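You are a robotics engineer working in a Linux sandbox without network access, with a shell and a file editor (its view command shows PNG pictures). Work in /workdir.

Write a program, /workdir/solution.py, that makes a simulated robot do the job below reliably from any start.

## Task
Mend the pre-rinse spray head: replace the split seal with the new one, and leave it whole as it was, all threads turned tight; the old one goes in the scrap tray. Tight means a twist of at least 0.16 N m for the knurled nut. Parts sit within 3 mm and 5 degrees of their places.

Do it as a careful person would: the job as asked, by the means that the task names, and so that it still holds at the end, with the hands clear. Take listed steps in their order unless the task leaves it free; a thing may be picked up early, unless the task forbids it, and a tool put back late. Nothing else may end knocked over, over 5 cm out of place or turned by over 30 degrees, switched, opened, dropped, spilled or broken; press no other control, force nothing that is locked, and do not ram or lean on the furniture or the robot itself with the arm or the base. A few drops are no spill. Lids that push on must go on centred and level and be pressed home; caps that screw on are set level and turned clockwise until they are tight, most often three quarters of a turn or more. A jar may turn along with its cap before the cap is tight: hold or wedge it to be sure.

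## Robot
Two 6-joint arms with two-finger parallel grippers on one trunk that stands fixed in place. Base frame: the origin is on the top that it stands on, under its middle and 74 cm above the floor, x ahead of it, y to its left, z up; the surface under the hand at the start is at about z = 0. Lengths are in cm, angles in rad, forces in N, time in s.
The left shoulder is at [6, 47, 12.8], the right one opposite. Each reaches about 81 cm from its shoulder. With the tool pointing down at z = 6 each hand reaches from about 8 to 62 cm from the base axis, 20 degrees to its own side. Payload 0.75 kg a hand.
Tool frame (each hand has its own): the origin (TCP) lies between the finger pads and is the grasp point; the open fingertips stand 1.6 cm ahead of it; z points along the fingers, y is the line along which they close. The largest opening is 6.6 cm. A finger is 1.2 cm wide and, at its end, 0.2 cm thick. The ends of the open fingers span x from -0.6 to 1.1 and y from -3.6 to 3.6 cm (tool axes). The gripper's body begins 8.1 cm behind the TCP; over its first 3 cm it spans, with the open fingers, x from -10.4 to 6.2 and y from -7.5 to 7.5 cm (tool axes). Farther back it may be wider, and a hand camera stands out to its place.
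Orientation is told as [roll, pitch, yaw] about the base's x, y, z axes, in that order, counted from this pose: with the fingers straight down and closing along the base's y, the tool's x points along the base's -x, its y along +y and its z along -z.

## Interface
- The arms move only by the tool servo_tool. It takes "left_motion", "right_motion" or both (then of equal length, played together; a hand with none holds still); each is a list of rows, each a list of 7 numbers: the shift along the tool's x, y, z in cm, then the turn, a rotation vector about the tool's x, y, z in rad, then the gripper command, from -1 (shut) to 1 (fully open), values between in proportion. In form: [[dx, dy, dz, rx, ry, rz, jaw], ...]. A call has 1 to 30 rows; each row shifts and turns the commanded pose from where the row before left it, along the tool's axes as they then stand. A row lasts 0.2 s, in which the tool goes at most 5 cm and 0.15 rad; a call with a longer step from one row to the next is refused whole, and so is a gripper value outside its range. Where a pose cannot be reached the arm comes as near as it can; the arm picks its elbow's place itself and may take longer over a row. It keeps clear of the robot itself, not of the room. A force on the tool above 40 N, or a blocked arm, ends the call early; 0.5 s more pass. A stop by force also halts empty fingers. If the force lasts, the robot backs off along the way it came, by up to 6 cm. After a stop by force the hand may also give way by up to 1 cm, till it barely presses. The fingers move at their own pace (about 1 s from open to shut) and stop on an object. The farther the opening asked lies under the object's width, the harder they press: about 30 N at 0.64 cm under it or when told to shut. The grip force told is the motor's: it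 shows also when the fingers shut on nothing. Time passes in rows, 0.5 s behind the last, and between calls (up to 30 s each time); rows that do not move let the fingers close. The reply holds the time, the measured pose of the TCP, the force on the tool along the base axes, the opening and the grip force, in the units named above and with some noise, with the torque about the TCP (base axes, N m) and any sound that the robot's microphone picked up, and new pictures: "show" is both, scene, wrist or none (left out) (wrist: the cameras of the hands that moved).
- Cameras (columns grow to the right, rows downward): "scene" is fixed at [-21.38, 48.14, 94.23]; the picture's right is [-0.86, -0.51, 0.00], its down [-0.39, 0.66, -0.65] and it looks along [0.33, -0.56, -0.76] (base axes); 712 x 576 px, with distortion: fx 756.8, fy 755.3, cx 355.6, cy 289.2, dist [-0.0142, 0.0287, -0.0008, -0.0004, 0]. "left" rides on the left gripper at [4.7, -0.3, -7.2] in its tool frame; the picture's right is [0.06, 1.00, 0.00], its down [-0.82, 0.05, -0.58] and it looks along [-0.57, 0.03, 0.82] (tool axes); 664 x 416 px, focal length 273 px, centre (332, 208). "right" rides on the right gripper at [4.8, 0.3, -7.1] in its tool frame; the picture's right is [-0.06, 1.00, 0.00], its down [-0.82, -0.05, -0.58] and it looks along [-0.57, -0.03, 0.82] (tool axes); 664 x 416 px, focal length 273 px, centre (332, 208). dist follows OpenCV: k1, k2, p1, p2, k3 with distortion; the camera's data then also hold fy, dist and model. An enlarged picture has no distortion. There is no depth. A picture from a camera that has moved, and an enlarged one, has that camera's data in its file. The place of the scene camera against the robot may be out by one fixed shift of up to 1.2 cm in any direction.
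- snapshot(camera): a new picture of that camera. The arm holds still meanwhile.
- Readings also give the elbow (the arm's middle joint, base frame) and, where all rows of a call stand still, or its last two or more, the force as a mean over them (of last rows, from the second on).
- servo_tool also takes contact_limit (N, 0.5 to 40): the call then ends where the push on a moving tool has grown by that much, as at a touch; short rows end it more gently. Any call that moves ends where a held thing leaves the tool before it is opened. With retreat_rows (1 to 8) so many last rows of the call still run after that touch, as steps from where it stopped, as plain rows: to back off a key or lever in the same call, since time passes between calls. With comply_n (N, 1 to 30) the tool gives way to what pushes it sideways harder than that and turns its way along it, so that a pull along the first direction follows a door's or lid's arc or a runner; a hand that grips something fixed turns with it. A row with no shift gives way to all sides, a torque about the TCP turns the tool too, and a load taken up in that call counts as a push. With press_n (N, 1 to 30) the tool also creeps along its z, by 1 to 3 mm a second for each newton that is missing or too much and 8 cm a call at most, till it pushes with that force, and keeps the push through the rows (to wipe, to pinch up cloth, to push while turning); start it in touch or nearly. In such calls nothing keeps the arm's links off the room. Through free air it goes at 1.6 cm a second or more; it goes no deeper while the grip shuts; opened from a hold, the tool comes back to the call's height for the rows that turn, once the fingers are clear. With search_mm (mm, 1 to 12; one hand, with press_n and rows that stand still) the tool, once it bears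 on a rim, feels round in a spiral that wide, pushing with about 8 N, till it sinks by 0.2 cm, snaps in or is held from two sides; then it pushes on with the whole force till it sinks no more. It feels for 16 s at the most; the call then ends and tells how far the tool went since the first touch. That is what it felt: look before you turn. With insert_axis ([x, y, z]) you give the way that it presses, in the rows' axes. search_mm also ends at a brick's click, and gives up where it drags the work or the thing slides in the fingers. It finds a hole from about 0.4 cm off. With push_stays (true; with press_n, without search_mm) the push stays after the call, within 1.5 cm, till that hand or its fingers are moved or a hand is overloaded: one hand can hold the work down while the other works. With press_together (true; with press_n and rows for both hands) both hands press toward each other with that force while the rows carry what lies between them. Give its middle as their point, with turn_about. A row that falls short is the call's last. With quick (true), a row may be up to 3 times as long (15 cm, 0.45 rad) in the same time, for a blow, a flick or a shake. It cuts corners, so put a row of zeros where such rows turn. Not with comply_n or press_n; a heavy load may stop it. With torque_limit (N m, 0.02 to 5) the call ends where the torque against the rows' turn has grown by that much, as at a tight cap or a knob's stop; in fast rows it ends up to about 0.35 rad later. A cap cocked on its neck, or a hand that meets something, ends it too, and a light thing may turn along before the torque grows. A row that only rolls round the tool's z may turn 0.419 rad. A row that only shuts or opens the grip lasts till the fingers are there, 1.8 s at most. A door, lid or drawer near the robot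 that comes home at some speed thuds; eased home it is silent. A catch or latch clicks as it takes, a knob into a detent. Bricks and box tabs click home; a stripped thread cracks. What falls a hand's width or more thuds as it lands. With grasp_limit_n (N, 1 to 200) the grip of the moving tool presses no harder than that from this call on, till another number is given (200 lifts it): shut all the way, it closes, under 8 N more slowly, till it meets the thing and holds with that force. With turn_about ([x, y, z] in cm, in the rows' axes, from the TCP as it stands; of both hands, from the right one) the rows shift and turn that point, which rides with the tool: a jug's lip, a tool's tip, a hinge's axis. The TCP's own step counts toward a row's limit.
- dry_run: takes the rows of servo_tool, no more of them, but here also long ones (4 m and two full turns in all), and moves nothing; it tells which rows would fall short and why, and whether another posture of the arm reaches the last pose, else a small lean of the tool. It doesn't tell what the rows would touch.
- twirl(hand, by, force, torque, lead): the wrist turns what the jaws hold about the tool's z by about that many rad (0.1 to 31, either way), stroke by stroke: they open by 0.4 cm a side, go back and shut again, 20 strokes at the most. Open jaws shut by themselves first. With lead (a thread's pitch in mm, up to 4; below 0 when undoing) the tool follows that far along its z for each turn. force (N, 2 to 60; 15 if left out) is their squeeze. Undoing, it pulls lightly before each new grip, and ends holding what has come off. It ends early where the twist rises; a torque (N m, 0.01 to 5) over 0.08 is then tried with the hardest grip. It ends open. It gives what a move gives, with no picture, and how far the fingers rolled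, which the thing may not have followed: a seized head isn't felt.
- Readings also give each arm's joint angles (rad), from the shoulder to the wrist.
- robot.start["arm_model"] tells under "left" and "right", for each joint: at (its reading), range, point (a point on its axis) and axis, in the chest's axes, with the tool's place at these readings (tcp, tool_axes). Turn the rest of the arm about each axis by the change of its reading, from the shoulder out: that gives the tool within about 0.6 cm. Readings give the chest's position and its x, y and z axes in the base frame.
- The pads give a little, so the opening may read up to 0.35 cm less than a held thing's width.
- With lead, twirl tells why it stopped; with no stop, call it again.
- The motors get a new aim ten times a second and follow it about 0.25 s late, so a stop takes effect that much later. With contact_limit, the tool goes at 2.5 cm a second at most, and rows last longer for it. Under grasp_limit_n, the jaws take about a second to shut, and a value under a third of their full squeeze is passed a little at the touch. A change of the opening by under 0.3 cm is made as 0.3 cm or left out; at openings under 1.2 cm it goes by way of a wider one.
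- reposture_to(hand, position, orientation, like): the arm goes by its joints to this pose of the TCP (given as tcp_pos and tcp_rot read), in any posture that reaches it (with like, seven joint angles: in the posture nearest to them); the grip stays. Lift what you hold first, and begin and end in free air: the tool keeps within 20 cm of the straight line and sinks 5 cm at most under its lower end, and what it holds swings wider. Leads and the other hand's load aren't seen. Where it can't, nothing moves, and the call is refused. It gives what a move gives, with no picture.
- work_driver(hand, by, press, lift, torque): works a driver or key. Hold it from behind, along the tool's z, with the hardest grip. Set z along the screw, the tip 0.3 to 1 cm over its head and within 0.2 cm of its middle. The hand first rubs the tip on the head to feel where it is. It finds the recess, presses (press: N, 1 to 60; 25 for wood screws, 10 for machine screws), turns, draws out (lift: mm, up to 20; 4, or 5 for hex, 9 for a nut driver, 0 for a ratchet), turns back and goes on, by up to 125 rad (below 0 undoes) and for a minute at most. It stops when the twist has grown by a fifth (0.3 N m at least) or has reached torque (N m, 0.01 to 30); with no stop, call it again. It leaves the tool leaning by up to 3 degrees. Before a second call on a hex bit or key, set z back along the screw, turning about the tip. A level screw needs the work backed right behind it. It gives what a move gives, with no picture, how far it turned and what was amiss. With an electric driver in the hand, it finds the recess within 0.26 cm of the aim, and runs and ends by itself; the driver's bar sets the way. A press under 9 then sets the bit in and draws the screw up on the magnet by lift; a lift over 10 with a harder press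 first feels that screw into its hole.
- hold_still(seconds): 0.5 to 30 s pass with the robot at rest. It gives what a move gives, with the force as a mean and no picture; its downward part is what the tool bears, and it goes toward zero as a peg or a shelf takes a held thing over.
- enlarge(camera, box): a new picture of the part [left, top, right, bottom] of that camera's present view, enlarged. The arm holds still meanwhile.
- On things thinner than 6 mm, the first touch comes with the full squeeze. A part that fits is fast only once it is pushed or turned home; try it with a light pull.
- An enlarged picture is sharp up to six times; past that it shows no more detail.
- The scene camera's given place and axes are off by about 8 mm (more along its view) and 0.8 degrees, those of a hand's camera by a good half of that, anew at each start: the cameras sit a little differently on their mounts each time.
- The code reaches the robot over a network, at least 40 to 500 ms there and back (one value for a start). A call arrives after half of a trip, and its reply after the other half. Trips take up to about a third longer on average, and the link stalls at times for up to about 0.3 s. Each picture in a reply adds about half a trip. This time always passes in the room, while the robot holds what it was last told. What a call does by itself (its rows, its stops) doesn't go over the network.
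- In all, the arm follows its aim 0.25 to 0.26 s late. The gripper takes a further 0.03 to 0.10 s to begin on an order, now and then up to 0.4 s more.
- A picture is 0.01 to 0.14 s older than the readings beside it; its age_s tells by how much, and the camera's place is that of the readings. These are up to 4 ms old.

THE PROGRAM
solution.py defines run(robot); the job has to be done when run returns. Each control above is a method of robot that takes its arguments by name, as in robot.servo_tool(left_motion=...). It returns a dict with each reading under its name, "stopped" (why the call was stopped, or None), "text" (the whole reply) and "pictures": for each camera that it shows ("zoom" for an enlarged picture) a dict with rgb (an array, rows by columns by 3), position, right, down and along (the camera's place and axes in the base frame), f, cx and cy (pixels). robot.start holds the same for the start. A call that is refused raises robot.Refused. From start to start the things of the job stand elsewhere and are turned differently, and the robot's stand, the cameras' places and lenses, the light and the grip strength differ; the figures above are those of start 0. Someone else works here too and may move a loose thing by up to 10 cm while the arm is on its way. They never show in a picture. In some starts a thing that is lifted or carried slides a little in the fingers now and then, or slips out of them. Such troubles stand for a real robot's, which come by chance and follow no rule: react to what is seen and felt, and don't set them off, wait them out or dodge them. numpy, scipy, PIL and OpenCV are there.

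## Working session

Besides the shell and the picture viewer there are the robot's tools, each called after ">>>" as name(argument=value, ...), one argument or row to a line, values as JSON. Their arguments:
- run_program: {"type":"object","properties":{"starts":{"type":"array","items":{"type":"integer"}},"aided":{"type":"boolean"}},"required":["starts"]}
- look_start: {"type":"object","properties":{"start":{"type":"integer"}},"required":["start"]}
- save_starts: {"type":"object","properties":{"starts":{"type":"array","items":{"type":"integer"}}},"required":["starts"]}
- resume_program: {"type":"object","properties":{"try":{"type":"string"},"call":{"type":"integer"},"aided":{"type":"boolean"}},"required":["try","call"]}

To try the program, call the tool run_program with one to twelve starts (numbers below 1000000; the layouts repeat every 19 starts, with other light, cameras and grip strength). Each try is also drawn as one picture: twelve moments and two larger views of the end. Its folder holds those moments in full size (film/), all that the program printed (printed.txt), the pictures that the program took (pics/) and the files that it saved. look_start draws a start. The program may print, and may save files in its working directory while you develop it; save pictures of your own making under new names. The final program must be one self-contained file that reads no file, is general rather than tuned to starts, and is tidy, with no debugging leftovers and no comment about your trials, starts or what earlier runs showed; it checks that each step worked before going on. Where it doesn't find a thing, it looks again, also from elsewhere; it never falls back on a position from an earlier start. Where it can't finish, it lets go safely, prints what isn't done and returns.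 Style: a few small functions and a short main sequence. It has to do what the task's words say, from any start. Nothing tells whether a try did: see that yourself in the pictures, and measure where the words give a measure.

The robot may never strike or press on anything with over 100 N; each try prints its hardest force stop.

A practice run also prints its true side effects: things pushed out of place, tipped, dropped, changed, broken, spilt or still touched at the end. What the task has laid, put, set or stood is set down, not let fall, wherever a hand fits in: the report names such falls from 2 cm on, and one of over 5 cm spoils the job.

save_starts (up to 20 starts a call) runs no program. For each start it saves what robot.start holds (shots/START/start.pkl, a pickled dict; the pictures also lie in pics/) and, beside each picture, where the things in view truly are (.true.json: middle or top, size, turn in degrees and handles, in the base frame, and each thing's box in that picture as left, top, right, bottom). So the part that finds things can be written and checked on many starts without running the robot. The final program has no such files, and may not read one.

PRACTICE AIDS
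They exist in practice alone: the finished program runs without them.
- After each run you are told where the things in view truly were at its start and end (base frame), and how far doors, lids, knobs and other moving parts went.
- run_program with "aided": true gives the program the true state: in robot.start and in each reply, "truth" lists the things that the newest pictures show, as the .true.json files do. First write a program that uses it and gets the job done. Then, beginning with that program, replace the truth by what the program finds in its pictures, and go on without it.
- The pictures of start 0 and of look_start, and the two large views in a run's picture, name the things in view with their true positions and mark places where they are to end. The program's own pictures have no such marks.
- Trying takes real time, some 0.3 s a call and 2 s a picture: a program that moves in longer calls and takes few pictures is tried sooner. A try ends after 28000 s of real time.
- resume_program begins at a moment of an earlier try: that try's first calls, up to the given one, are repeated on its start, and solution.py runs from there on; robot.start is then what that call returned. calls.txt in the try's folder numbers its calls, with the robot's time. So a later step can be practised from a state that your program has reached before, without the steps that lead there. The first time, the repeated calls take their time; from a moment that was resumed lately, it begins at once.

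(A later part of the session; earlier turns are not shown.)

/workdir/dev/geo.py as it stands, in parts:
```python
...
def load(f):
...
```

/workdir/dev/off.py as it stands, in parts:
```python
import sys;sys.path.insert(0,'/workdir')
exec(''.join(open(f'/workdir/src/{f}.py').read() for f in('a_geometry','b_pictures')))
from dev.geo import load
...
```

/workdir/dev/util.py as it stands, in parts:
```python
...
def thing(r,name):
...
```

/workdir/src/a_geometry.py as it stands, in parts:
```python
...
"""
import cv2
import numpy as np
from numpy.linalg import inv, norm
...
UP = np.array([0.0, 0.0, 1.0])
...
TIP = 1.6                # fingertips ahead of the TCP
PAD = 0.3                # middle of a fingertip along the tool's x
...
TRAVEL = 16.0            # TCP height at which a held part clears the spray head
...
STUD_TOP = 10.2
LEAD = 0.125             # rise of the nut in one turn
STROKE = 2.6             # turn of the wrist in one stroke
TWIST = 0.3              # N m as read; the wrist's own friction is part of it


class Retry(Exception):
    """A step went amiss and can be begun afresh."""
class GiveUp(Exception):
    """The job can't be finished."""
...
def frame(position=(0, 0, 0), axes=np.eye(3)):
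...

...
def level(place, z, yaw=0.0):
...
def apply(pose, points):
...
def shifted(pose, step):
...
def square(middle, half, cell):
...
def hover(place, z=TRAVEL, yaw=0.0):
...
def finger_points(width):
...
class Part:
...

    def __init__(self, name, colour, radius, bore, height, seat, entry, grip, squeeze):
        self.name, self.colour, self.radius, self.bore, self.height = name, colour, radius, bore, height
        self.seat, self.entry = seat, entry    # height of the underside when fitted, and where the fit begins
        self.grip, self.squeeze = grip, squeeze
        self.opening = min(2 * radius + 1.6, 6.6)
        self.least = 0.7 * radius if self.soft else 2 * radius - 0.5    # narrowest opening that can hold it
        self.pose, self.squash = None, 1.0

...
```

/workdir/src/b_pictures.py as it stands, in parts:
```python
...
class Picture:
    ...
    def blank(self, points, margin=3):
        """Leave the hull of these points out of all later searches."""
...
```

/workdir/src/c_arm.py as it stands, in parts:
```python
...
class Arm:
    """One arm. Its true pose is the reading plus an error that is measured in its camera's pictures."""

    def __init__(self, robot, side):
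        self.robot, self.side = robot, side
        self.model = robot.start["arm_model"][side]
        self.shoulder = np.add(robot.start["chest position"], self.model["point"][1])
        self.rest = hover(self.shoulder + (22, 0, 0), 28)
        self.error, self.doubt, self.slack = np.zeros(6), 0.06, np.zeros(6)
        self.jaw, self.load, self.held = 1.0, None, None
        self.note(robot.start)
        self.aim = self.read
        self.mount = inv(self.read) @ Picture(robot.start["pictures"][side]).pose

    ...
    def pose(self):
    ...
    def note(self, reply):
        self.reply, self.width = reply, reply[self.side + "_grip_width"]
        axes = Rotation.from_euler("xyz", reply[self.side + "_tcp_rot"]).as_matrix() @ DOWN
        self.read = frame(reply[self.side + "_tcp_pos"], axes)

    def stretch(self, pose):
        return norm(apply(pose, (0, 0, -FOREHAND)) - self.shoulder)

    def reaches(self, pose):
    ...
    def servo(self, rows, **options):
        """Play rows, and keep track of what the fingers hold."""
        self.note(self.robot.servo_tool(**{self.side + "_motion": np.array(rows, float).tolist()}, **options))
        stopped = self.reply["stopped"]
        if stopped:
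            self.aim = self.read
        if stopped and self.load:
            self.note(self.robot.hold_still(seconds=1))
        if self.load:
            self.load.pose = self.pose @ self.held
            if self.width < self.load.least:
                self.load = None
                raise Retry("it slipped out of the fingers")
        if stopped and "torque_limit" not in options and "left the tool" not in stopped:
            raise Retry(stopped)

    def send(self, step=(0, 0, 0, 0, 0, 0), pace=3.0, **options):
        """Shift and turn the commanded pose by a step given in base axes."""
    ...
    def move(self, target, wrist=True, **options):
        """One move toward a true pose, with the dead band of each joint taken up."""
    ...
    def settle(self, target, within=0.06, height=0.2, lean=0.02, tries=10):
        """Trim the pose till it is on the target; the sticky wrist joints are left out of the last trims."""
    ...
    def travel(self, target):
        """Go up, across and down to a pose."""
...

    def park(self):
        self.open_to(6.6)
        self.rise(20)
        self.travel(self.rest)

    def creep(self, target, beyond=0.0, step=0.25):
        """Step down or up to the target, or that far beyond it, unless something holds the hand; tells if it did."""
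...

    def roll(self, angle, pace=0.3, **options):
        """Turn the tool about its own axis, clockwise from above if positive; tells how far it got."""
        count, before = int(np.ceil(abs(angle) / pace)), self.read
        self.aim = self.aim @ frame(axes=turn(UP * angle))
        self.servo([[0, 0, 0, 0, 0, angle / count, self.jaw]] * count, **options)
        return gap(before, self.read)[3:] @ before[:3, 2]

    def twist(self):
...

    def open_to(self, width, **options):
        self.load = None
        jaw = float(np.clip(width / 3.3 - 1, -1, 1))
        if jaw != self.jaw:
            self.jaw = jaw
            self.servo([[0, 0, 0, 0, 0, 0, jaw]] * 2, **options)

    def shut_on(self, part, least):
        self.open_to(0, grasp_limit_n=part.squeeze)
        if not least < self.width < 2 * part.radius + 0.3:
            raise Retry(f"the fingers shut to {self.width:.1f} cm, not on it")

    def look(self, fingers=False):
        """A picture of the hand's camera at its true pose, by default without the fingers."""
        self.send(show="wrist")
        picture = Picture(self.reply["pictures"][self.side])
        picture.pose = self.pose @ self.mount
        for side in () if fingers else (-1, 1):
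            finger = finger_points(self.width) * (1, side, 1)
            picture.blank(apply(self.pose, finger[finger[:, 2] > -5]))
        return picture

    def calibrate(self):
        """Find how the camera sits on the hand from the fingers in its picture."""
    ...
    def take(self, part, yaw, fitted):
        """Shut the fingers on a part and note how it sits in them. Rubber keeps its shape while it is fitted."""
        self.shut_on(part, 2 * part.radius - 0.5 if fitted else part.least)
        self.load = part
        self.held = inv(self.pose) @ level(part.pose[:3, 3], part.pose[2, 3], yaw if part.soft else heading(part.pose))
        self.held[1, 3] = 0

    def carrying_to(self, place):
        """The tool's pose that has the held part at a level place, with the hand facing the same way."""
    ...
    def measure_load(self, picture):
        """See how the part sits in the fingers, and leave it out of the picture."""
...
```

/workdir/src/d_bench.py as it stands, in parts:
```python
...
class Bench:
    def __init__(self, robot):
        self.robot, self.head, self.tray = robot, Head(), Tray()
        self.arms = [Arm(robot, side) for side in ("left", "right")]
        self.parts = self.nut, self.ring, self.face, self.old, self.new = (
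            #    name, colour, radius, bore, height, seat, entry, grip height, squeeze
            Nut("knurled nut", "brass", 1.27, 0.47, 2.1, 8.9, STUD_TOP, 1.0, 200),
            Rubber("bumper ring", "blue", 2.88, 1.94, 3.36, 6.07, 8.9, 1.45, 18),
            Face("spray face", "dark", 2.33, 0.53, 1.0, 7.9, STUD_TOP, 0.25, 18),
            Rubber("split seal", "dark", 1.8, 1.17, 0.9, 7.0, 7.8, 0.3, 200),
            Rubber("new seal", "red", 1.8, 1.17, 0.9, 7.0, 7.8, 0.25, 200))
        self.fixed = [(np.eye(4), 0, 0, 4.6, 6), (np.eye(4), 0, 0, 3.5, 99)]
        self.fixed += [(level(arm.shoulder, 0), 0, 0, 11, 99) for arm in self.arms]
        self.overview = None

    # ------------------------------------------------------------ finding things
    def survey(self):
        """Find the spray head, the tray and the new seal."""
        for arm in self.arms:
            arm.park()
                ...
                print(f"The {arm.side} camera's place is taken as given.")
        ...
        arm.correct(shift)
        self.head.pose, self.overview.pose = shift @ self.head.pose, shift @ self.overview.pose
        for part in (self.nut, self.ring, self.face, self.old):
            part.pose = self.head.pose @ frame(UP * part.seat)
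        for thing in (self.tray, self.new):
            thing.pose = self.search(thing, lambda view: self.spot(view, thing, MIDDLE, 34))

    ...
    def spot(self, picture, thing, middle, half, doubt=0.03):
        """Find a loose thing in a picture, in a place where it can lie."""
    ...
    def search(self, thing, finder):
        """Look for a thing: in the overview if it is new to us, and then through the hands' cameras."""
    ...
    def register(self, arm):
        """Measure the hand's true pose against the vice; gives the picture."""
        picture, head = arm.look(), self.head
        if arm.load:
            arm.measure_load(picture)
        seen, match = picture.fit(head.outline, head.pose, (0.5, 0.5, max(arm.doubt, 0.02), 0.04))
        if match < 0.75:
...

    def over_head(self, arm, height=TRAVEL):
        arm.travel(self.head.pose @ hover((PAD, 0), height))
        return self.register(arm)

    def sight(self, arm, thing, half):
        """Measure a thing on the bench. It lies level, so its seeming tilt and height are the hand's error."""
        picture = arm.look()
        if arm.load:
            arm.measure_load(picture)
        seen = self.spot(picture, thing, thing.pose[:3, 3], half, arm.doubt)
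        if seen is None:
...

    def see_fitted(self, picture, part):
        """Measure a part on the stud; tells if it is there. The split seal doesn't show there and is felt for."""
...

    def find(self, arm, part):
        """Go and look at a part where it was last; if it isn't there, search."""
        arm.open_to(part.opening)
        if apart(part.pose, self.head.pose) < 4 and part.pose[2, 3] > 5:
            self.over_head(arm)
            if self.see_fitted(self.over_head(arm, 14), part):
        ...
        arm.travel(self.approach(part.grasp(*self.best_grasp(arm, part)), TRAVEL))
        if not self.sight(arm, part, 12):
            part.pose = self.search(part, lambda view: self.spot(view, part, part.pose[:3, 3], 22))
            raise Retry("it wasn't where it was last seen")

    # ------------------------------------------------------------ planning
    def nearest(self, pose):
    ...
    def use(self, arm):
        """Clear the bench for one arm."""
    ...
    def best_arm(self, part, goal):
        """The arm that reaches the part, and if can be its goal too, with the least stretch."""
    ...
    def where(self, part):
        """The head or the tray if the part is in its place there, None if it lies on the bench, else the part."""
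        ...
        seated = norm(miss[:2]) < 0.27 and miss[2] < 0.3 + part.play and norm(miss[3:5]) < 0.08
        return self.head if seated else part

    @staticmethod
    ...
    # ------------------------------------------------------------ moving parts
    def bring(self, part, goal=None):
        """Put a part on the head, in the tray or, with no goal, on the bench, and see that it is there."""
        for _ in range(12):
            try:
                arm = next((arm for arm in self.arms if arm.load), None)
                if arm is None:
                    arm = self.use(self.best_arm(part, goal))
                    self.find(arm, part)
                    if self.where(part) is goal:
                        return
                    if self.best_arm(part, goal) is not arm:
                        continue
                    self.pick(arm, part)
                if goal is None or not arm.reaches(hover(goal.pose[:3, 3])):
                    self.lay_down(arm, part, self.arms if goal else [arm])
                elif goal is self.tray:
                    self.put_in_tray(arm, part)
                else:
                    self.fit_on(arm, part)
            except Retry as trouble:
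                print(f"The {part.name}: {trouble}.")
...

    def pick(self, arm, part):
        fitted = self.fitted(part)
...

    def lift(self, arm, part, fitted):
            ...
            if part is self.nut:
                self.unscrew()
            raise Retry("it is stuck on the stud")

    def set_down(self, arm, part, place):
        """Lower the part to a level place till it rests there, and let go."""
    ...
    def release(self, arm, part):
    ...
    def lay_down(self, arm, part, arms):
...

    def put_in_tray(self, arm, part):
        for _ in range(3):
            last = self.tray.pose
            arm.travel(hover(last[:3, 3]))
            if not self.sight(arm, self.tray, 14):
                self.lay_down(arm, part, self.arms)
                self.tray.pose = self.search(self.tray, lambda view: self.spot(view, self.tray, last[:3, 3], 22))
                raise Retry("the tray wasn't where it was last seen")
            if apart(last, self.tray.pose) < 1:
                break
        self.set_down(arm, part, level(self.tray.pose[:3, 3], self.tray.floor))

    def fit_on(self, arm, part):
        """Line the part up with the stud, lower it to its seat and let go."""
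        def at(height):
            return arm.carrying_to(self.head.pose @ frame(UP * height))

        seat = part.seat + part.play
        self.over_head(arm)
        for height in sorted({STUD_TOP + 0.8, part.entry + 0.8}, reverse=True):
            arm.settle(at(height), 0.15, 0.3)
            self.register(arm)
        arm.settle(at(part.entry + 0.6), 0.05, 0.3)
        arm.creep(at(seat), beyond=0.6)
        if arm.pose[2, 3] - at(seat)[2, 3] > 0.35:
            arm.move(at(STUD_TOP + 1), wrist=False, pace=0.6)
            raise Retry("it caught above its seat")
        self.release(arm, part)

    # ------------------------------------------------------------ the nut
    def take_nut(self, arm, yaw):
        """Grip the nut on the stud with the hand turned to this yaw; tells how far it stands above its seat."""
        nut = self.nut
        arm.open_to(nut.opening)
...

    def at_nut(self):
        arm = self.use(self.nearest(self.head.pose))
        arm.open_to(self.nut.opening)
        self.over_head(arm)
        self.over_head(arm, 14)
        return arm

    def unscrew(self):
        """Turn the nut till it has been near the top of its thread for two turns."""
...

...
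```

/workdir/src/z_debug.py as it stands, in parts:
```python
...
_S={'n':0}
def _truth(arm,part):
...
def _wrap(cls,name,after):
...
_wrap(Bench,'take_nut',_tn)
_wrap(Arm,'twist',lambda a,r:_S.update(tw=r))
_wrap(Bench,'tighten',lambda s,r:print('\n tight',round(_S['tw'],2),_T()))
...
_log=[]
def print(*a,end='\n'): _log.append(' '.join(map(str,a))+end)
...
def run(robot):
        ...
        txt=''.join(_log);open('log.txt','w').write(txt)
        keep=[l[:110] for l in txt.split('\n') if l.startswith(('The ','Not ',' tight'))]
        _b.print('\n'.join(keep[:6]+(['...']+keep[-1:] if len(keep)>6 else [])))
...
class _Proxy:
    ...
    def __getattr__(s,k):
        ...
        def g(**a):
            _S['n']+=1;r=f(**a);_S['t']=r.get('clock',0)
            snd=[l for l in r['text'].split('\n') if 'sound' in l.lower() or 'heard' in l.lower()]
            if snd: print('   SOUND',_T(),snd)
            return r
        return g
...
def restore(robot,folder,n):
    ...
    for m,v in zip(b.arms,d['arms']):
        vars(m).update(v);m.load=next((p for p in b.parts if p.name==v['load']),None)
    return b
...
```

View /workdir/runs/027_start7/leaf.png

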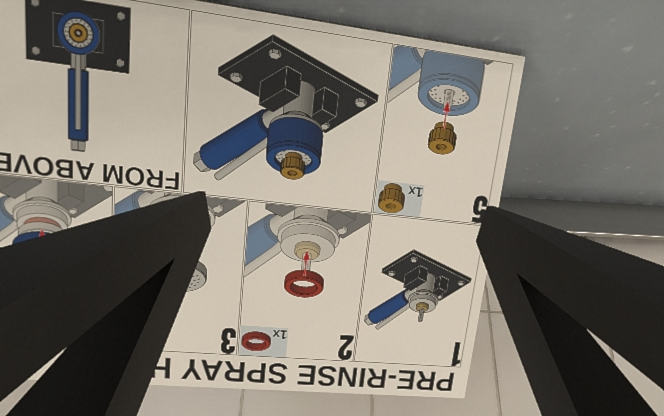

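```bash
cd /workdir && python3 - <<'EOF'
from dev.ed import *
sub('a_geometry',
('''    def __init__(self, name, colour, radius, bore, height, seat, entry, grip, squeeze):''','''    def __init__(self, name, colour, radius, bore, height, seat, entry, grip):'''),
('''        self.grip, self.squeeze = grip, squeeze
''','''        self.grip = grip                       # height of the fingertips on it
'''),
('''LEAD = 0.125             # rise of the nut in one turn
''',''),
('''TWIST = 0.3              # N m as read; the wrist's own friction is part of it
''','''TWIST = 0.25             # N m on the nut, over and above the wrist's own friction
'''))
sub('c_arm',
('''        self.jaw, self.load, self.held = 1.0, None, None
''','''        self.head_error = None                       # the error when the hand is over the spray head
        self.jaw, self.load, self.held, self.snapped = 1.0, None, None, False
'''),
('''        self.read = frame(reply[self.side + "_tcp_pos"], axes)
''','''        self.read = frame(reply[self.side + "_tcp_pos"], axes)
        heard = str(reply.get("heard"))
        self.snapped = (self.snapped or "snap" in heard) and "pop" not in heard
'''),
('''        if stopped and "torque_limit" not in options and "left the tool" not in stopped:''','''        if stopped and not options.keys() & {"torque_limit", "press_n"} and "left the tool" not in stopped:'''),
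('''    def park(self):
        self.open_to(6.6)
''','''    def park(self):
        if not self.load:
            self.open_to(6.6)
'''),
('''    def roll(self''','''    def press(self, force, **options):
        self.servo([[0, 0, 0, 0, 0, 0, self.jaw]] * 8, press_n=force, **options)
        self.aim = self.read

    def roll(self'''),
('''    def open_to(self, width, **options):''','''    def open_to(self, width):'''),
('''jaw]] * 2, **options)''','''jaw]] * 2)'''),
('''self.open_to(0, grasp_limit_n=part.squeeze)''','self.open_to(0)'),
('''        self.load = part
''','''        self.load, self.snapped = part, False
'''),
('''        self.send(show="wrist")
        picture = Picture(self.reply["pictures"][self.side])
        picture.pose = self.pose @ self.mount
        for side in () if fingers else (-1, 1):
            finger = finger_points(self.width) * (1, side, 1)
            picture.blank(apply(self.pose, finger[finger[:, 2] > -5]))
''','''        self.send(show="wrist")
        picture = Picture(self.reply["pictures"][self.side])
        picture.pose = self.pose @ self.mount
        for side in () if fingers else (-1, 1):
            finger = finger_points(self.width) * (1, side, 1)
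            picture.blank(apply(self.pose, finger[finger[:, 2] > -5]))
        if self.load:
            self.measure_load(picture)
'''),
('by default without the fingers."""','by default without the fingers and what they hold."""'),
)
sub('d_bench',
('entry, grip height, squeeze','entry, grip height'),(', 1.0, 200)',', 1.0)'),(', 1.45, 18)',', 1.45)'),(', 0.25, 18)',', 0.25)'),(', 0.3, 200)',', 0.3)'),(', 0.25, 200)',', 0.25)'),
('''        self.head.pose, self.overview.pose = shift @ self.head.pose, shift @ self.overview.pose
''','''        self.head.pose, self.overview.pose = shift @ self.head.pose, shift @ self.overview.pose
        for arm in sorted(self.arms, key=lambda each: each is not arm):
            for _ in range(2 if arm.reaches(hover(self.head.pose[:3, 3])) else 0):
                self.over_head(self.use(arm))
'''),
('''        picture, head = arm.look(), self.head
        if arm.load:
            arm.measure_load(picture)
''','''        picture, head = arm.look(), self.head
'''),
('''        arm.travel(self.head.pose @ hover((PAD, 0), height))
        return self.register(arm)
''','''        arm.travel(self.head.pose @ hover((PAD, 0), height))
        picture = self.register(arm)
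        arm.head_error = arm.error
        return picture
'''),
('''        picture = arm.look()
        if arm.load:
            arm.measure_load(picture)
        seen = self.spot(picture, thing''','''        seen = self.spot(arm.look(), thing'''),
('''    def see_fitted(self''','''    def follow(self, arm, thing):
        """Measure a thing on the bench; if it has gone, search for it."""
        if not self.sight(arm, thing, 13):
            thing.pose = self.search(thing, lambda view: self.spot(view, thing, thing.pose[:3, 3], 22))
            raise Retry(f"the {thing.name} wasn't where it was last seen")

    def see_fitted(self'''),
('''        if not self.sight(arm, part, 12):
            part.pose = self.search(part, lambda view: self.spot(view, part, part.pose[:3, 3], 22))
            raise Retry("it wasn't where it was last seen")
''','''        self.follow(arm, part)
        if self.where(part) is self.tray:
            self.follow(arm, self.tray)
'''),
('''        return self.head if seated else part
''','''        return self.head if seated and (part is not self.ring or self.ring_fast) else part
'''),
('''        self.overview = None
''','''        self.overview, self.ring_fast = None, True
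'''),
('''        picture = arm.look()
        arm.measure_load(picture)
        points = square(place, part.radius + 1, 0.5)
''','''        picture, points = arm.look(), square(place, part.radius + 1, 0.5)
'''),
('''                self.unscrew()
''','''                self.unscrew(4)
'''),
)
cut('d_bench','    def bring(self','    def pick(self','''    def bring(self, part, goal=None):
        """Put a part on the head, in the tray or, with no goal, on the bench, and see that it is there."""
        for _ in range(6):
            arm = self.use(next((arm for arm in self.arms if arm.load), self.best_arm(part, goal)))
            if not arm.load:
                self.find(arm, part)
                if self.where(part) is goal:
                    return
                if self.best_arm(part, goal) is not arm:
                    continue
                self.pick(arm, part)
            if goal is None or not arm.reaches(hover(goal.pose[:3, 3])):
                self.lay_down(arm, part, self.arms if goal else [arm])
            elif goal is self.tray:
                self.put_in_tray(arm, part)
            else:
                self.fit_on(arm, part)
        raise GiveUp(f"the {part.name} won't stay in its place")

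''')
cut('d_bench','    def put_in_tray(self','    # ------------------------------------------------------------ the nut','''    def put_in_tray(self, arm, part):
        for height in (TRAVEL, TRAVEL, 10):
            arm.travel(hover(self.tray.pose[:3, 3], height))
            self.follow(arm, self.tray)
        self.set_down(arm, part, level(self.tray.pose[:3, 3], self.tray.floor))

    def fit_on(self, arm, part):
        """Line the part up with the stud, lower it to its seat and let go. Where it catches, feel for the way."""
        def at(height):
            return arm.carrying_to(self.head.pose @ frame(UP * height))

        def caught():
            return arm.pose[2, 3] - at(part.seat + part.play)[2, 3] > 0.35

        arm.error = arm.head_error
        arm.travel(self.head.pose @ hover((PAD, 0)))
        arm.look()
        for height in sorted({STUD_TOP + 0.8, part.entry + 0.8}, reverse=True):
            arm.settle(at(height), 0.15, 0.3)
            arm.look()
        arm.settle(at(part.entry + 0.6), 0.05, 0.3)
        arm.creep(at(part.seat + part.play), beyond=0.6)
        for _ in range(2):
            if caught():
                arm.press(8, search_mm=3)
        if caught():
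            arm.move(at(STUD_TOP + 1), wrist=False, pace=0.6)
            raise Retry("it caught above its seat")
        if part is self.ring:
            self.ring_fast = any(arm.snapped or arm.press(force) or arm.snapped for force in (20, 25, 30))
        self.release(arm, part)

''')
cut('d_bench','    def unscrew(self',None,'''    def unscrew(self, strokes=16):
        """Turn the nut out of its thread; lifting it shows whether that was enough."""
        arm = self.at_nut()
        for _ in range(strokes):
            self.take_nut(arm, -STROKE / 2)
            arm.roll(-STROKE)
        arm.open_to(self.nut.opening)
        arm.roll(STROKE / 2)

    def tighten(self):
        """Run the nut down till it meets the face, then turn it on in small steps till the twist is there."""
        arm, free = self.at_nut(), []
        while self.take_nut(arm, STROKE / 2) > 0.25 | (arm.roll(STROKE, torque_limit=0.12) > STROKE - 0.2):
            pass


def persist(step, *things):
    """Take a step, and begin it afresh where it goes amiss."""
    for _ in range(12):
        try:
            return step(*things)
        except Retry as trouble:
            print(f"Again, since {trouble}.")
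    raise GiveUp("the same step went amiss again and again")


def run(robot):
    bench = Bench(robot)
    steps = [("find the things", bench.survey), ("undo the nut", bench.unscrew)]
    steps += [(f"take off the {part.name}", bench.bring, part) for part in (bench.nut, bench.ring, bench.face)]
    steps += [("scrap the split seal", bench.bring, bench.old, bench.tray)]
    steps += [(f"fit the {part.name}", bench.bring, part, bench.head)
              for part in (bench.new, bench.face, bench.ring, bench.nut)]
    steps += [("tighten the nut", bench.tighten), ("check the work", bench.check)]
    try:
        while steps:
            persist(*steps[0][1:])
            steps.pop(0)
        print("The spray head is mended.")
    except (GiveUp, robot.Refused) as trouble:
        print(f"Stopped, since {trouble}. Not done: {', '.join(step[0] for step in steps)}.")
    bench.clear()
''')
cut('d_bench','        arm, free = self.at_nut(), []','def persist','''        arm, friction = self.at_nut(), []
        while True:
            rise = self.take_nut(arm, STROKE / 2)
            if arm.roll(STROKE, torque_limit=0.12) < STROKE - 0.2 and rise < 0.25:
                break
            friction.append(arm.twist())
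            if len(friction) > 30:
                raise GiveUp("the nut doesn't run down its thread")
        needed = TWIST + np.clip(np.median(friction or [0.1]), 0.03, 0.2)
        for _ in range(3):
            self.take_nut(arm, STROKE / 4)
            for _ in range(20):
                arm.roll(0.06)
                if arm.twist() > needed:
                    return arm.open_to(self.nut.opening)
        raise GiveUp("the nut doesn't come tight")

    # ------------------------------------------------------------ finishing
    def check(self):
        """See that the split seal still lies in the tray and that the head is whole."""
        self.bring(self.old, self.tray)
        picture = self.over_head(self.at_nut(), 14)
        for part in (self.face, self.ring, self.nut):
            if not self.see_fitted(picture, part) or part.pose[2, 3] > part.seat + 0.3:
                raise Retry(f"the {part.name} doesn't show in its place")

    def clear(self):
        """Lay down whatever is still held and take the hands away."""
        for arm in self.arms:
            for step in ([lambda: arm.load and self.lay_down(arm, arm.load, [arm]), arm.park]):
                with suppress(GiveUp, self.robot.Refused):
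                    persist(step)


''')
sub('a_geometry',('import cv2\n','from contextlib import suppress\n\nimport cv2\n'))
sub('z_debug',("l.startswith(('The ','Not ',' tight'))","l.startswith(('The ','Again','Stopped',' tight'))"),
("_wrap(Arm,'twist',lambda a,r:_S.update(tw=r))","_wrap(Arm,'twist',lambda a,r:(_S.update(tw=r),print(f'{r:.2f}',end=' ')))\n_wrap(Arm,'press',lambda a,r,f,**k:print('   press',f,k,a.pose[:3,3],a.reply[a.side+'_force'],a.reply['stopped'],a.snapped))"),
("            snd=[l for l in r['text'].split('\\n') if 'sound' in l.lower() or 'heard' in l.lower()]\n","            snd=[r['heard']] if 'heard' in r else [l for l in r['text'].split('\\n') if 'heard' in l.lower()]\n"))
EOF
dev/mk
```

```text
1077 solution.py
```

>>> run_program(
  starts=[7,18],
  aided=true,
)

```text
start 7: the program ran to its end; ended at 934 s after 836 calls; force stops 0; side effects: none; picture: runs/028_start7/film.png
truly, at the start (base frame, cm): new seal middle [10.6, -21.4, 0.5], turned -161.0 degrees; spray face middle [22.5, 2.0, 8.4], turned -90.0 degrees; bumper ring middle [22.5, 2.0, 7.7], turned -90.0 degrees; knurled nut middle [22.5, 2.0, 9.9], turned -90.0 degrees; spray scrap top [14.6, 22.5, 0.4], turned -87.0 degrees; leaflet middle [57.9, -2.9, 13.3], turned -96.0 degrees; scrap tray middle [14.6, 22.5, 1.3], turned -87.0 degrees
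truly, at the end (base frame, cm): spray face middle [22.6, 2.0, 8.4], turned -93.0 degrees; bumper ring middle [22.5, 2.0, 7.7], turned -92.0 degrees; knurled nut middle [22.5, 2.0, 9.9], turned 97.0 degrees; split seal middle [14.3, 22.7, 0.9], turned -99.0 degrees; spray scrap top [14.5, 22.7, 0.4], turned -87.0 degrees; scrap tray middle [14.5, 22.7, 1.3], turned -87.0 degrees; tap spares box middle [61.5, -44.0, 5.0], turned -95.0 degrees
 tight 0.3 [671 749s]
Again, since the spray face doesn't show in its place.
Again, since the spray face doesn't show in its place.
Again, since the spray face doesn't show in its place.
Again, since the spray face doesn't show in its place.
Again, since the spray face doesn't show in its place.
...
Stopped, since the same step went amiss again and again. Not done: check the work.

start 18: the program ran to its end; ended at 1205 s after 907 calls; force stops 0; side effects: none; picture: runs/028_start18/film.png
truly, at the start (base frame, cm): new seal middle [16.0, -20.8, 0.5], turned 78.0 degrees; spray face middle [22.5, -13.0, 8.4], turned -90.0 degrees; bumper ring middle [22.5, -13.0, 7.7], turned -90.0 degrees; knurled nut middle [22.5, -13.0, 9.9], turned -90.0 degrees; spray scrap top [20.6, 10.9, 0.4], turned -56.0 degrees; leaflet middle [62.2, -6.6, 13.3], turned -89.0 degrees
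truly, at the end (base frame, cm): spray face middle [22.4, -12.9, 8.4], turned -93.0 degrees; bumper ring middle [22.5, -13.0, 7.8], turned -89.0 degrees; knurled nut middle [22.5, -13.0, 9.9], turned 86.0 degrees; split seal middle [20.4, 10.9, 0.9], turned -84.0 degrees; spray scrap top [20.5, 10.7, 0.4], turned -57.0 degrees; tap spares box middle [61.5, -59.0, 5.0], turned -95.0 degrees
Again, since the fingers shut to 4.1 cm, not on it.
 tight 0.3 [661 814s]
Again, since the spray face doesn't show in its place.
Again, since the spray face doesn't show in its place.
Again, since the spray face doesn't show in its place.
Again, since the spray face doesn't show in its place.
...
Stopped, since the same step went amiss again and again. Not done: check the work.
```

```bash
cd /workdir && dev/pr 7 400 | sed -n '/fit_on left bumper/,$p' | grep -v "   reg 0.9" | head -28;  dev/pr 18 400 | grep -B8 -A3 "4.1 cm"| grep -v "   reg 0.9"; dev/pr 18 400 | sed -n '/fit_on right bumper/,$p' | grep -v "   reg 0.9" | head -24
```

```text
  fit_on left bumper ring [463 503s]
   held bumper ring 0.96 [ 0.19 -0.03  3.07] [1.37 0.62] w 2.83 bel [22.37  1.58 14.84]  true [22.7, 2.0, 14.9] tilt 2
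   held bumper ring 1.0 [ 0.19 -0.03  3.07] [1.42 0.66] w 2.83 bel [22.23  1.52 12.54]  true [22.5, 1.9, 12.6] tilt 0
   held bumper ring 0.94 [ 0.18 -0.04  3.08] [1.45 0.69] w 2.83 bel [22.32  1.61 11.4 ]  true [22.6, 2.0, 11.4] tilt 1
   creep True [-0.07  0.15  1.05] F [-4.7, 13.7, -0.6]
   press 8 {'search_mm': 3} [22.62  1.44  9.17] [5.0, -11.8, 6.8] None False
   SOUND [487 534s] ['snap']
   press 20 {} [22.58  1.53  8.96] [-0.7, 0.0, 22.8] None True
  find left bumper ring [489 537s]
   fitted bumper ring True 0.97 [-0.04 -0.01 -0.04 -0.07 -0.34 -0.  ]
  find left knurled nut [495 542s]
   sight knurled nut True 1.0 [25.46 16.61] err [ 0.04 -0.03  0.55  1.25  0.35  0.86] z 16.5  true [25.4, 17.0, 1.1] tilt 0
  pick left knurled nut [500 548s]
   sight knurled nut True 1.0 [25.39 16.7 ] err [ 0.04 -0.03  0.38  1.26  0.35  0.86] z 8.2  true [25.4, 17.0, 1.1] tilt 0
   sight knurled nut True 0.98 [25.35 16.69] err [ 0.04 -0.03  0.27  1.25  0.34  0.86] z 3.9  true [25.4, 17.0, 1.1] tilt 0
   creep False [-0.02  0.2  -0.17] F [-5.4, 9.2, 2.3]
   shut 2.39 32.2
  fit_on left knurled nut [518 564s]
   held knurled nut 1.0 [ 0.18 -0.05  2.43] [1.67 2.24] w 2.39 bel [22.27  1.63 14.63]  true [22.4, 2.1, 14.8] tilt 3
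   held knurled nut 0.97 [ 0.24 -0.05  2.38] [1.13 2.23] w 2.39 bel [22.35  1.58 12.05]  true [22.5, 2.0, 12.2] tilt 1
   creep True [ 0.03 -0.02 -0.13] F [-5.2, 14.2, -4.5]
  find left knurled nut [538 581s]
   fitted knurled nut True 1.0 [-0.07 -0.01  0.6  -0.12  0.97 -0.  ]
(0.61) 0.05 (0.53) 0.09 (0.45) -0.01 (0.40) 0.02 (0.34) 0.05 (0.28) 0.06 (0.25) 0.07 (0.19) 0.05 (0.18) 0.01 (0.12) 0.02 (0.09) 0.06 (-0.02) 0.03 (-0.01) 0.04 (-0.10) 0.05 (-0.19) (-0.06) 0.20 0.28 0.26 0.25 0.30 
 tight 0.3 [671 749s]
  find left split seal [671 749s]
   sight split seal True 0.98 [14.06 22.24] err [-0.   -0.02  0.04  0.71  0.32  0.82] z 16.0  true [14.3, 22.7, 0.9] tilt 0
   sight scrap tray True 1.0 [14.17 22.28] err [-0.   -0.02  0.2   0.93  0.64  0.81] z 16.1  true [14.5, 22.7, 1.3] tilt 0
   sight spray face True 0.97 [31.21 -0.68] err [-0.    0.07  0.16 -0.83 -0.95  1.34] z 16.2  true [31.3, -0.9, 0.5] tilt 0
  find right split seal [243 314s]
   fitted split seal True 0.97 [0. 0. 0. 0. 0. 0.]
  pick right split seal [249 322s]
   creep False [-0.11 -0.08 -0.21] F [-2.1, -5.1, 2.0]
Again, since the fingers shut to 4.1 cm, not on it.
  find right split seal [256 333s]
  fit_on right bumper ring [450 554s]
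   held bumper ring 1.0 [0.14 0.05 3.04] [ 2.75 -1.13] w 2.82 bel [ 22.45 -12.96  14.81]  true [22.8, -13.2, 14.8] tilt 3
   held bumper ring 0.93 [0.13 0.05 3.04] [ 2.77 -1.09] w 2.82 bel [ 22.37 -12.9   12.5 ]  true [22.7, -13.1, 12.5] tilt 1
   held bumper ring 0.93 [0.13 0.05 3.04] [ 2.68 -1.05] w 2.82 bel [ 22.24 -12.99  11.41]  true [22.5, -13.2, 11.4] tilt 1
   creep True [-0.02  0.1   0.06] F [-3.2, 3.0, 1.4]
   SOUND [484 586s] ['snap']
   press 20 {} [ 22.62 -12.78   8.92] [1.5, 9.1, 25.0] None True
   SOUND [486 589s] ['pop']
  find right bumper ring [486 589s]
   fitted bumper ring True 0.99 [-0.08 -0.01  0.09 -0.16 -0.36 -0.  ]
  find right knurled nut [490 593s]
   sight knurled nut True 1.0 [ 22.16 -27.7 ] err [ 0.01  0.04  0.57 -0.91 -1.03  1.15] z 16.2  true [22.2, -28.0, 1.1] tilt 0
  pick right knurled nut [495 600s]
   sight knurled nut True 1.0 [ 22.17 -27.86] err [ 0.01  0.04  0.46 -0.86 -1.02  1.15] z 8.0  true [22.2, -28.0, 1.1] tilt 0
   sight knurled nut True 1.0 [ 22.13 -27.92] err [ 0.01  0.04  0.29 -0.79 -1.07  1.15] z 4.1  true [22.2, -28.0, 1.1] tilt 0
   creep False [ 0.03  0.   -0.05] F [-5.9, -7.2, 1.3]
   shut 2.38 32.6
  fit_on right knurled nut [515 621s]
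   held knurled nut 0.95 [0.18 0.01 2.56] [ 4.12 -0.57] w 2.38 bel [ 22.47 -12.62  14.38]  true [22.6, -12.8, 14.6] tilt 4
   held knurled nut 1.0 [0.23 0.   2.51] [ 3.47 -0.23] w 2.38 bel [ 22.24 -12.87  11.85]  true [22.4, -13.0, 12.0] tilt 1
   creep True [ 0.05  0.07 -0.11] F [0.9, -3.5, 0.3]
  find right knurled nut [534 639s]
   fitted knurled nut True 0.98 [-0.08  0.    0.6  -0.43  1.06 -0.  ]
(0.54) 0.05 (0.45) -0.01 (0.45) 0.05 (0.38) 0.03 (0.34) 0.08 (0.26) 0.05 (0.21) 0.03 (0.16) 0.06 (0.16) 0.06 (0.12) 0.02 (0.01) 0.05 (0.05) 0.02 (-0.01) 0.04 (-0.05) 0.04 (-0.08) (-0.05) 0.24 0.21 0.22 0.19 0.15 0.11 0.22 0.30 
```

```bash
cd /workdir && cat > dev/e1.py <<'EOF'
def trial(robot):
    b=restore(robot,'028_start18',STATE);arm=b.at_nut()
    while True:
        rise=b.take_nut(arm,STROKE/2);got=arm.roll(STROKE,torque_limit=0.12)
        if got<STROKE-0.2: break
    _log.clear()
    def show():
        tw=arm.twist();_log.pop();j=arm.reply['right_joint angles'][-1];arm.send(show='wrist');t=_truth(arm,b.nut);t2=arm.twist();_log.pop()
        print(f"j{np.degrees(j):.0f} tw {tw:.2f} {t2:.2f} nut {t and t['yaw']} w {arm.width}",end=' | ')
    print(got,arm.reply['stopped']);show()
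    b.take_nut(arm,STROKE/4);show()
    for _ in range(20):
        arm.roll(0.06);show()
EOF
python3 -c "
import pickle;st,ov,s=pickle.load(open('runs/028_start18/states.pkl','rb'));print([k for k in st if 500<k<670])"
```

```text
[515, 534, 538, 665]
```

```bash
cd /workdir && sed -i 's/STATE/538/' dev/e1.py && dev/mk dev/e1.py
```

```text
1090 solution.py
```

>>> resume_program(
  try="028_start18",
  call=538,
  aided=true,
)

```text
start 18: the program ran to its end; ended at 849 s after 157 calls; force stops 0; side effects: spray nut is still touched; picture: runs/029_start18/film.png
truly, at the start (base frame, cm): new seal middle [16.0, -20.8, 0.5], turned 78.0 degrees; spray face middle [22.5, -13.0, 8.4], turned -90.0 degrees; bumper ring middle [22.5, -13.0, 7.7], turned -90.0 degrees; knurled nut middle [22.5, -13.0, 9.9], turned -90.0 degrees; spray scrap top [20.6, 10.9, 0.4], turned -56.0 degrees; leaflet middle [62.2, -6.6, 13.3], turned -89.0 degrees
truly, at the end (base frame, cm): spray face middle [22.4, -12.9, 8.4], turned -102.0 degrees; bumper ring middle [22.5, -13.0, 7.8], turned -89.0 degrees; knurled nut middle [22.5, -13.0, 9.9], turned 55.0 degrees; split seal middle [20.4, 10.9, 0.9], turned -84.0 degrees; spray scrap top [20.5, 10.7, 0.4], turned -57.0 degrees; scrap tray middle [20.5, 10.7, 1.3], turned -57.0 degrees; leaflet middle [62.2, -6.6, 13.3], turned -89.0 degrees
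1.78401372097733 stopped in row 7 (right hand): the torque grew by the amount asked; the commanded pose is now the measured one
j93 tw -0.13 -0.06 nut 82.0 w 2.35 | (-0.06) j28 tw -0.01 0.01 nut 82.0 w 2.35 | j30 tw 0.28 0.19 nut 80.0 w 2.35 | j33 tw 0.32 0.17 nut 77.0 w 2.35 | j37 tw 0.31 0.22 nut 74.0 w 2.35 | j40 tw 0.29 0.21 nut 72.0 w 2.35 | j43 tw 0.36 0.22 nut 69.0 w 2.35 | j47 tw 0.44 0.28 nut 67.0 w 2.35 | j50 tw 0.43 0.25 nut 64.0 w 2.35 | j54 tw 0.39 0.27 nut 63.0 w 2.38 | j57 tw 0.39 0.24 nut 62.0 w 2.38 | j61 tw 0.37 0.27 nut 61.0 w 2.38 | j64 tw 0.28 0.26 nut 61.0 w 2.38 | j68 tw 0.22 0.22 nut 60.0 w 2.38 | j72 tw 0.18 0.18 nut 60.0 w 2.38 | j75 tw 0.18 0.17 nut 60.0 w 2.35 | j78 tw 0.20 0.21 nut 60.0 w 2.35 | j81 tw 0.35 0.31 nut 59.0 w 2.35 | j84 tw 0.50 0.36 nut 58.0 w 2.35 | j87 tw 0.52 0.43 nut 57.0 w 2.35 | j91 tw 0.51 0.42 nut 56.0 w 2.35 | j94 tw 0.51 0.40 nut 55.0 w 2.38 |
```

```bash
cd /workdir && python3 - <<'EOF'
from dev.ed import *
sub('c_arm',
('''    def __init__(self, robot, side):
        self.robot, self.side = robot, side
''','''    def __init__(self, robot, side, sounds):
        self.robot, self.side, self.sounds = robot, side, sounds
'''),
('self.jaw, self.load, self.held, self.snapped = 1.0, None, None, False','self.jaw, self.load, self.held = 1.0, None, None'),
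('''        heard = str(reply.get("heard"))
        self.snapped = (self.snapped or "snap" in heard) and "pop" not in heard
''','''        self.sounds += re.findall("snap|pop", str(reply.get("heard")))
'''),
('self.load, self.snapped = part, False','self.load = part'))
sub('a_geometry',('from contextlib','import re\nfrom contextlib'),('TWIST = 0.25 ','TWIST = 0.24 '))
sub('d_bench',
('''        self.arms = [Arm(robot, side) for side in ("left", "right")]
''','''        self.sounds = []    # the bumper ring pops as it comes off and snaps as it goes home
        self.arms = [Arm(robot, side, self.sounds) for side in ("left", "right")]
'''),
('self.overview, self.ring_fast = None, True','self.overview = None'),
(' and (part is not self.ring or self.ring_fast)',''),
('''        if part is self.ring:
            self.ring_fast = any(arm.snapped or arm.press(force) or arm.snapped for force in (20, 25, 30))
        self.release(arm, part)
''','''        self.release(arm, part)

    def press_ring(self):
        """Press on the bumper ring's rim with the fingertips till it snaps home."""
        ring = self.ring
        self.bring(ring, self.head)
        arm, rim = self.at_head(ring.radius + ring.bore - 0.3), hover((PAD, 0), ring.seat + ring.height + TIP)
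        arm.settle(shifted(self.head.pose @ rim, UP * 0.9), 0.08, 0.3)
        arm.creep(self.head.pose @ rim, beyond=0.6)
        for force in (22, 27, 30):
            arm.press(force)
            if self.sounds[-1:] == ["snap"]:
                return arm.rise()
        raise Retry("the ring didn't snap home")
'''),
('''        arm.open_to(part.opening)
        arm.move(shifted(arm.pose, UP * (part.height - part.grip + 1)), wrist=False, pace=1)
''','''        around = arm.pose
        arm.open_to(part.opening)
        arm.settle(shifted(around, UP * 0.2), 0.15, 0.4, 0.1, 3)
        arm.move(shifted(around, UP * (part.height - part.grip + 1)), wrist=False, pace=1)
'''),
('''    def at_nut(self):
        arm = self.use(self.nearest(self.head.pose))
        arm.open_to(self.nut.opening)
        self.over_head(arm)
        self.over_head(arm, 14)
        return arm

''',''),
('''    def sight(self''','''    def at_head(self, opening):
        """Bring the nearer hand close over the head."""
        arm = self.use(self.nearest(self.head.pose))
        arm.open_to(opening)
        self.over_head(arm)
        self.over_head(arm, 14)
        return arm

    def sight(self'''),
('arm = self.at_nut()','arm = self.at_head(self.nut.opening)'),
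('arm, friction = self.at_nut(), []','arm, friction = self.at_head(self.nut.opening), []'),
('''        picture = self.over_head(self.at_nut(), 14)
        for part in (self.face, self.ring, self.nut):
            if not self.see_fitted(picture, part) or part.pose[2, 3] > part.seat + 0.3:
                raise Retry(f"the {part.name} doesn't show in its place")
''','''        picture = self.register(self.at_head(6.6))
        for part in (self.ring, self.nut):
            if not self.see_fitted(picture, part) or part.pose[2, 3] > part.seat + 0.3:
                raise Retry(f"the {part.name} doesn't show in its place")
        if self.sounds[-1:] != ["snap"]:
            self.press_ring()
'''),
('''            for _ in range(20):
                arm.roll(0.06)
                if arm.twist() > needed:
                    return arm.open_to(self.nut.opening)
''','''            twists = [0.0]
            for _ in range(20):
                arm.roll(0.06)
                twists.append(arm.twist())
                if min(twists[-2:]) > needed:
                    return arm.open_to(self.nut.opening)
'''),
('''    steps += [(f"fit the {part.name}", bench.bring, part, bench.head)
              for part in (bench.new, bench.face, bench.ring, bench.nut)]
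    steps += [("tighten the nut", bench.tighten), ("check the work", bench.check)]
''','''    steps += [(f"fit the {part.name}", bench.bring, part, bench.head) for part in (bench.new, bench.face)]
    steps += [("fit the bumper ring", bench.press_ring), ("fit the nut", bench.bring, bench.nut, bench.head),
              ("tighten the nut", bench.tighten), ("check the work", bench.check)]
'''),
('7.0, 7.8, 0.3)','7.0, 7.8, 0.38)'))
sub('z_debug',(",a.reply['stopped'],a.snapped))",",a.reply['stopped']))"),("vars(m).update(v);","vars(m).update(v);m.sounds=b.sounds;"))
EOF
dev/mk
```

```text
1096 solution.py
```

>>> run_program(
  starts=[0,1,2,3,4,5],
  aided=true,
)

```text
start 0: the program ran to its end; ended at 1131 s after 729 calls; force stops 0; side effects: none; picture: runs/030_start0/film.png
truly, at the start (base frame, cm): new seal middle [6.5, -14.9, 0.5], turned -117.0 degrees; spray face middle [17.5, -8.0, 8.4], turned -90.0 degrees; bumper ring middle [17.5, -8.0, 7.7], turned -90.0 degrees; knurled nut middle [17.5, -8.0, 9.9], turned -90.0 degrees; spray scrap top [15.1, 6.9, 0.4], turned -110.0 degrees; leaflet middle [53.6, -8.1, 13.3], turned -86.0 degrees; tap spares box middle [56.5, -54.0, 5.0], turned -95.0 degrees
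truly, at the end (base frame, cm): spray face middle [17.5, -8.1, 8.4], turned -95.0 degrees; bumper ring middle [17.5, -8.0, 7.7], turned -89.0 degrees; knurled nut middle [17.5, -8.0, 9.9], turned 122.0 degrees; split seal middle [14.8, 6.8, 0.9], turned -105.0 degrees; spray scrap top [15.1, 6.8, 0.4], turned -110.0 degrees; tap spares box middle [56.5, -54.0, 5.0], turned -95.0 degrees
 tight 0.31 [707 1086s]
The spray head is mended.

start 1: the program ran to its end; ended at 1002 s after 737 calls; force stops 1, the hardest at 40 N; side effects: none; picture: runs/030_start1/film.png
truly, at the start (base frame, cm): new seal middle [10.2, -14.7, 0.5], turned 115.0 degrees; spray face middle [12.5, 7.0, 8.4], turned -90.0 degrees; bumper ring middle [12.5, 7.0, 7.7], turned -90.0 degrees; knurled nut middle [12.5, 7.0, 9.9], turned -90.0 degrees; spray scrap top [3.6, 24.9, 0.4], turned -74.0 degrees; leaflet middle [45.2, 11.0, 13.3], turned -106.0 degrees; tap spares box middle [51.5, -39.0, 5.0], turned -95.0 degrees; scrap tray middle [3.6, 24.9, 1.3], turned -74.0 degrees
truly, at the end (base frame, cm): spray face middle [12.4, 7.0, 8.4], turned -100.0 degrees; bumper ring middle [12.5, 7.0, 7.7], turned -80.0 degrees; knurled nut middle [12.5, 7.0, 9.9], turned -66.0 degrees; split seal middle [3.5, 24.7, 0.9], turned -92.0 degrees; spray scrap top [3.6, 24.7, 0.4], turned -74.0 degrees; tap spares box middle [51.5, -39.0, 5.0], turned -95.0 degrees; scrap tray middle [3.6, 24.7, 1.3], turned -74.0 degrees; leaflet middle [45.2, 11.0, 13.3], turned -106.0 degrees
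Again, since stopped in row 1 (left hand): the force on the tool passed its limit at 40 N (the readings are fr
Again, since it slipped out of the fingers.

start 2: the program ran to its end; ended at 978 s after 690 calls; force stops 1, the hardest at 40 N; side effects: none; picture: runs/030_start2/film.png
truly, at the start (base frame, cm): new seal middle [14.7, -24.7, 0.5], turned 139.0 degrees; spray face middle [12.5, -8.0, 8.4], turned -90.0 degrees; bumper ring middle [12.5, -8.0, 7.7], turned -90.0 degrees; knurled nut middle [12.5, -8.0, 9.9], turned -90.0 degrees; spray scrap top [16.7, 8.6, 0.4], turned -112.0 degrees; tap spares box middle [51.5, -54.0, 5.0], turned -95.0 degrees
truly, at the end (base frame, cm): spray face middle [12.5, -8.0, 8.4], turned -90.0 degrees; bumper ring middle [12.5, -8.0, 7.7], turned -87.0 degrees; knurled nut middle [12.5, -8.0, 9.9], turned 102.0 degrees; split seal middle [16.5, 8.8, 0.9], turned -76.0 degrees; spray scrap top [16.6, 8.7, 0.4], turned -112.0 degrees; tap spares box middle [51.5, -54.0, 5.0], turned -95.0 degrees
Again, since stopped in row 1 (right hand): the force on the tool passed its limit at 40 N (the readings are f
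 tight 0.35 [668 937s]
The spray head is mended.

start 3: the program ran to its end; ended at 710 s after 449 calls; force stops 0; side effects: spray old seal was dropped, not set down; picture: runs/030_start3/film.png
truly, at the start (base frame, cm): new seal middle [25.4, -6.5, 0.5], turned 41.0 degrees; spray face middle [17.5, -3.0, 8.4], turned -90.0 degrees; bumper ring middle [17.5, -3.0, 7.7], turned -90.0 degrees; knurled nut middle [17.5, -3.0, 9.9], turned -90.0 degrees; spray scrap top [13.7, 11.6, 0.4], turned -74.0 degrees; leaflet middle [46.2, -8.4, 13.3], turned -75.0 degrees; scrap tray middle [13.7, 11.6, 1.3], turned -74.0 degrees
truly, at the end (base frame, cm): new seal middle [25.4, -6.5, 0.5], turned 41.0 degrees; spray face middle [29.5, -16.5, 0.5], turned -89.0 degrees; bumper ring middle [14.5, -18.3, 1.7], turned -89.0 degrees; knurled nut middle [21.9, -18.3, 1.1], turned 135.0 degrees; split seal middle [13.3, -1.7, 1.3], turned -180.0 degrees; spray scrap top [13.7, 11.6, 0.4], turned -74.0 degrees; tap spares box middle [56.5, -49.0, 5.0], turned -95.0 degrees
Again, since it slipped out of the fingers.
Again, since the split seal wasn't where it was last seen.
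Again, since the split seal wasn't where it was last seen.
Again, since the split seal wasn't where it was last seen.
Again, since the split seal wasn't where it was last seen.
Again, since the split seal wasn't where it was last seen.
...
Stopped, since the same step went amiss again and again. Not done: scrap the split seal, fit the new seal, fit

start 4: the program ran to its end; ended at 924 s after 754 calls; force stops 1, the hardest at 42 N; side effects: none; picture: runs/030_start4/film.png
truly, at the start (base frame, cm): new seal middle [30.7, -15.0, 0.5], turned 177.0 degrees; spray face middle [22.5, 7.0, 8.4], turned -90.0 degrees; bumper ring middle [22.5, 7.0, 7.7], turned -90.0 degrees; knurled nut middle [22.5, 7.0, 9.9], turned -90.0 degrees; spray scrap top [27.4, 20.9, 0.4], turned -109.0 degrees; scrap tray middle [27.4, 20.9, 1.3], turned -109.0 degrees; leaflet middle [55.2, -4.3, 13.3], turned -99.0 degrees
truly, at the end (base frame, cm): spray face middle [22.5, 7.1, 8.4], turned -93.0 degrees; bumper ring middle [22.5, 7.0, 7.7], turned -93.0 degrees; knurled nut middle [22.5, 7.0, 9.9], turned 117.0 degrees; split seal middle [27.3, 21.1, 0.9], turned -93.0 degrees; spray scrap top [27.2, 21.0, 0.4], turned -109.0 degrees; scrap tray middle [27.2, 21.0, 1.3], turned -109.0 degrees; tap spares box middle [61.5, -39.0, 5.0], turned -95.0 degrees
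Again, since stopped in row 1 (left hand): the force on the tool passed its limit at 42 N (the readings are fr
 tight 0.31 [738 903s]
The spray head is mended.

start 5: the program ran to its end; ended at 935 s after 747 calls; force stops 0; side effects: none; picture: runs/030_start5/film.png
truly, at the start (base frame, cm): new seal middle [11.9, -28.9, 0.5], turned 62.0 degrees; spray face middle [12.5, -8.0, 8.4], turned -90.0 degrees; bumper ring middle [12.5, -8.0, 7.7], turned -90.0 degrees; knurled nut middle [12.5, -8.0, 9.9], turned -90.0 degrees; spray scrap top [15.2, 8.3, 0.4], turned -104.0 degrees; tap spares box middle [51.5, -54.0, 5.0], turned -95.0 degrees
truly, at the end (base frame, cm): spray face middle [12.5, -8.0, 8.4], turned -136.0 degrees; bumper ring middle [12.5, -8.0, 7.7], turned -88.0 degrees; knurled nut middle [12.5, -8.0, 9.9], turned 109.0 degrees; split seal middle [14.9, 7.8, 0.9], turned -109.0 degrees; spray scrap top [15.2, 6.9, 0.4], turned -104.0 degrees; tap spares box middle [51.5, -54.0, 5.0], turned -95.0 degrees
Again, since the fingers shut to 0.0 cm, not on it.
Again, since it is no longer under the hand.
 tight 0.28 [725 898s]
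The spray head is mended.
```

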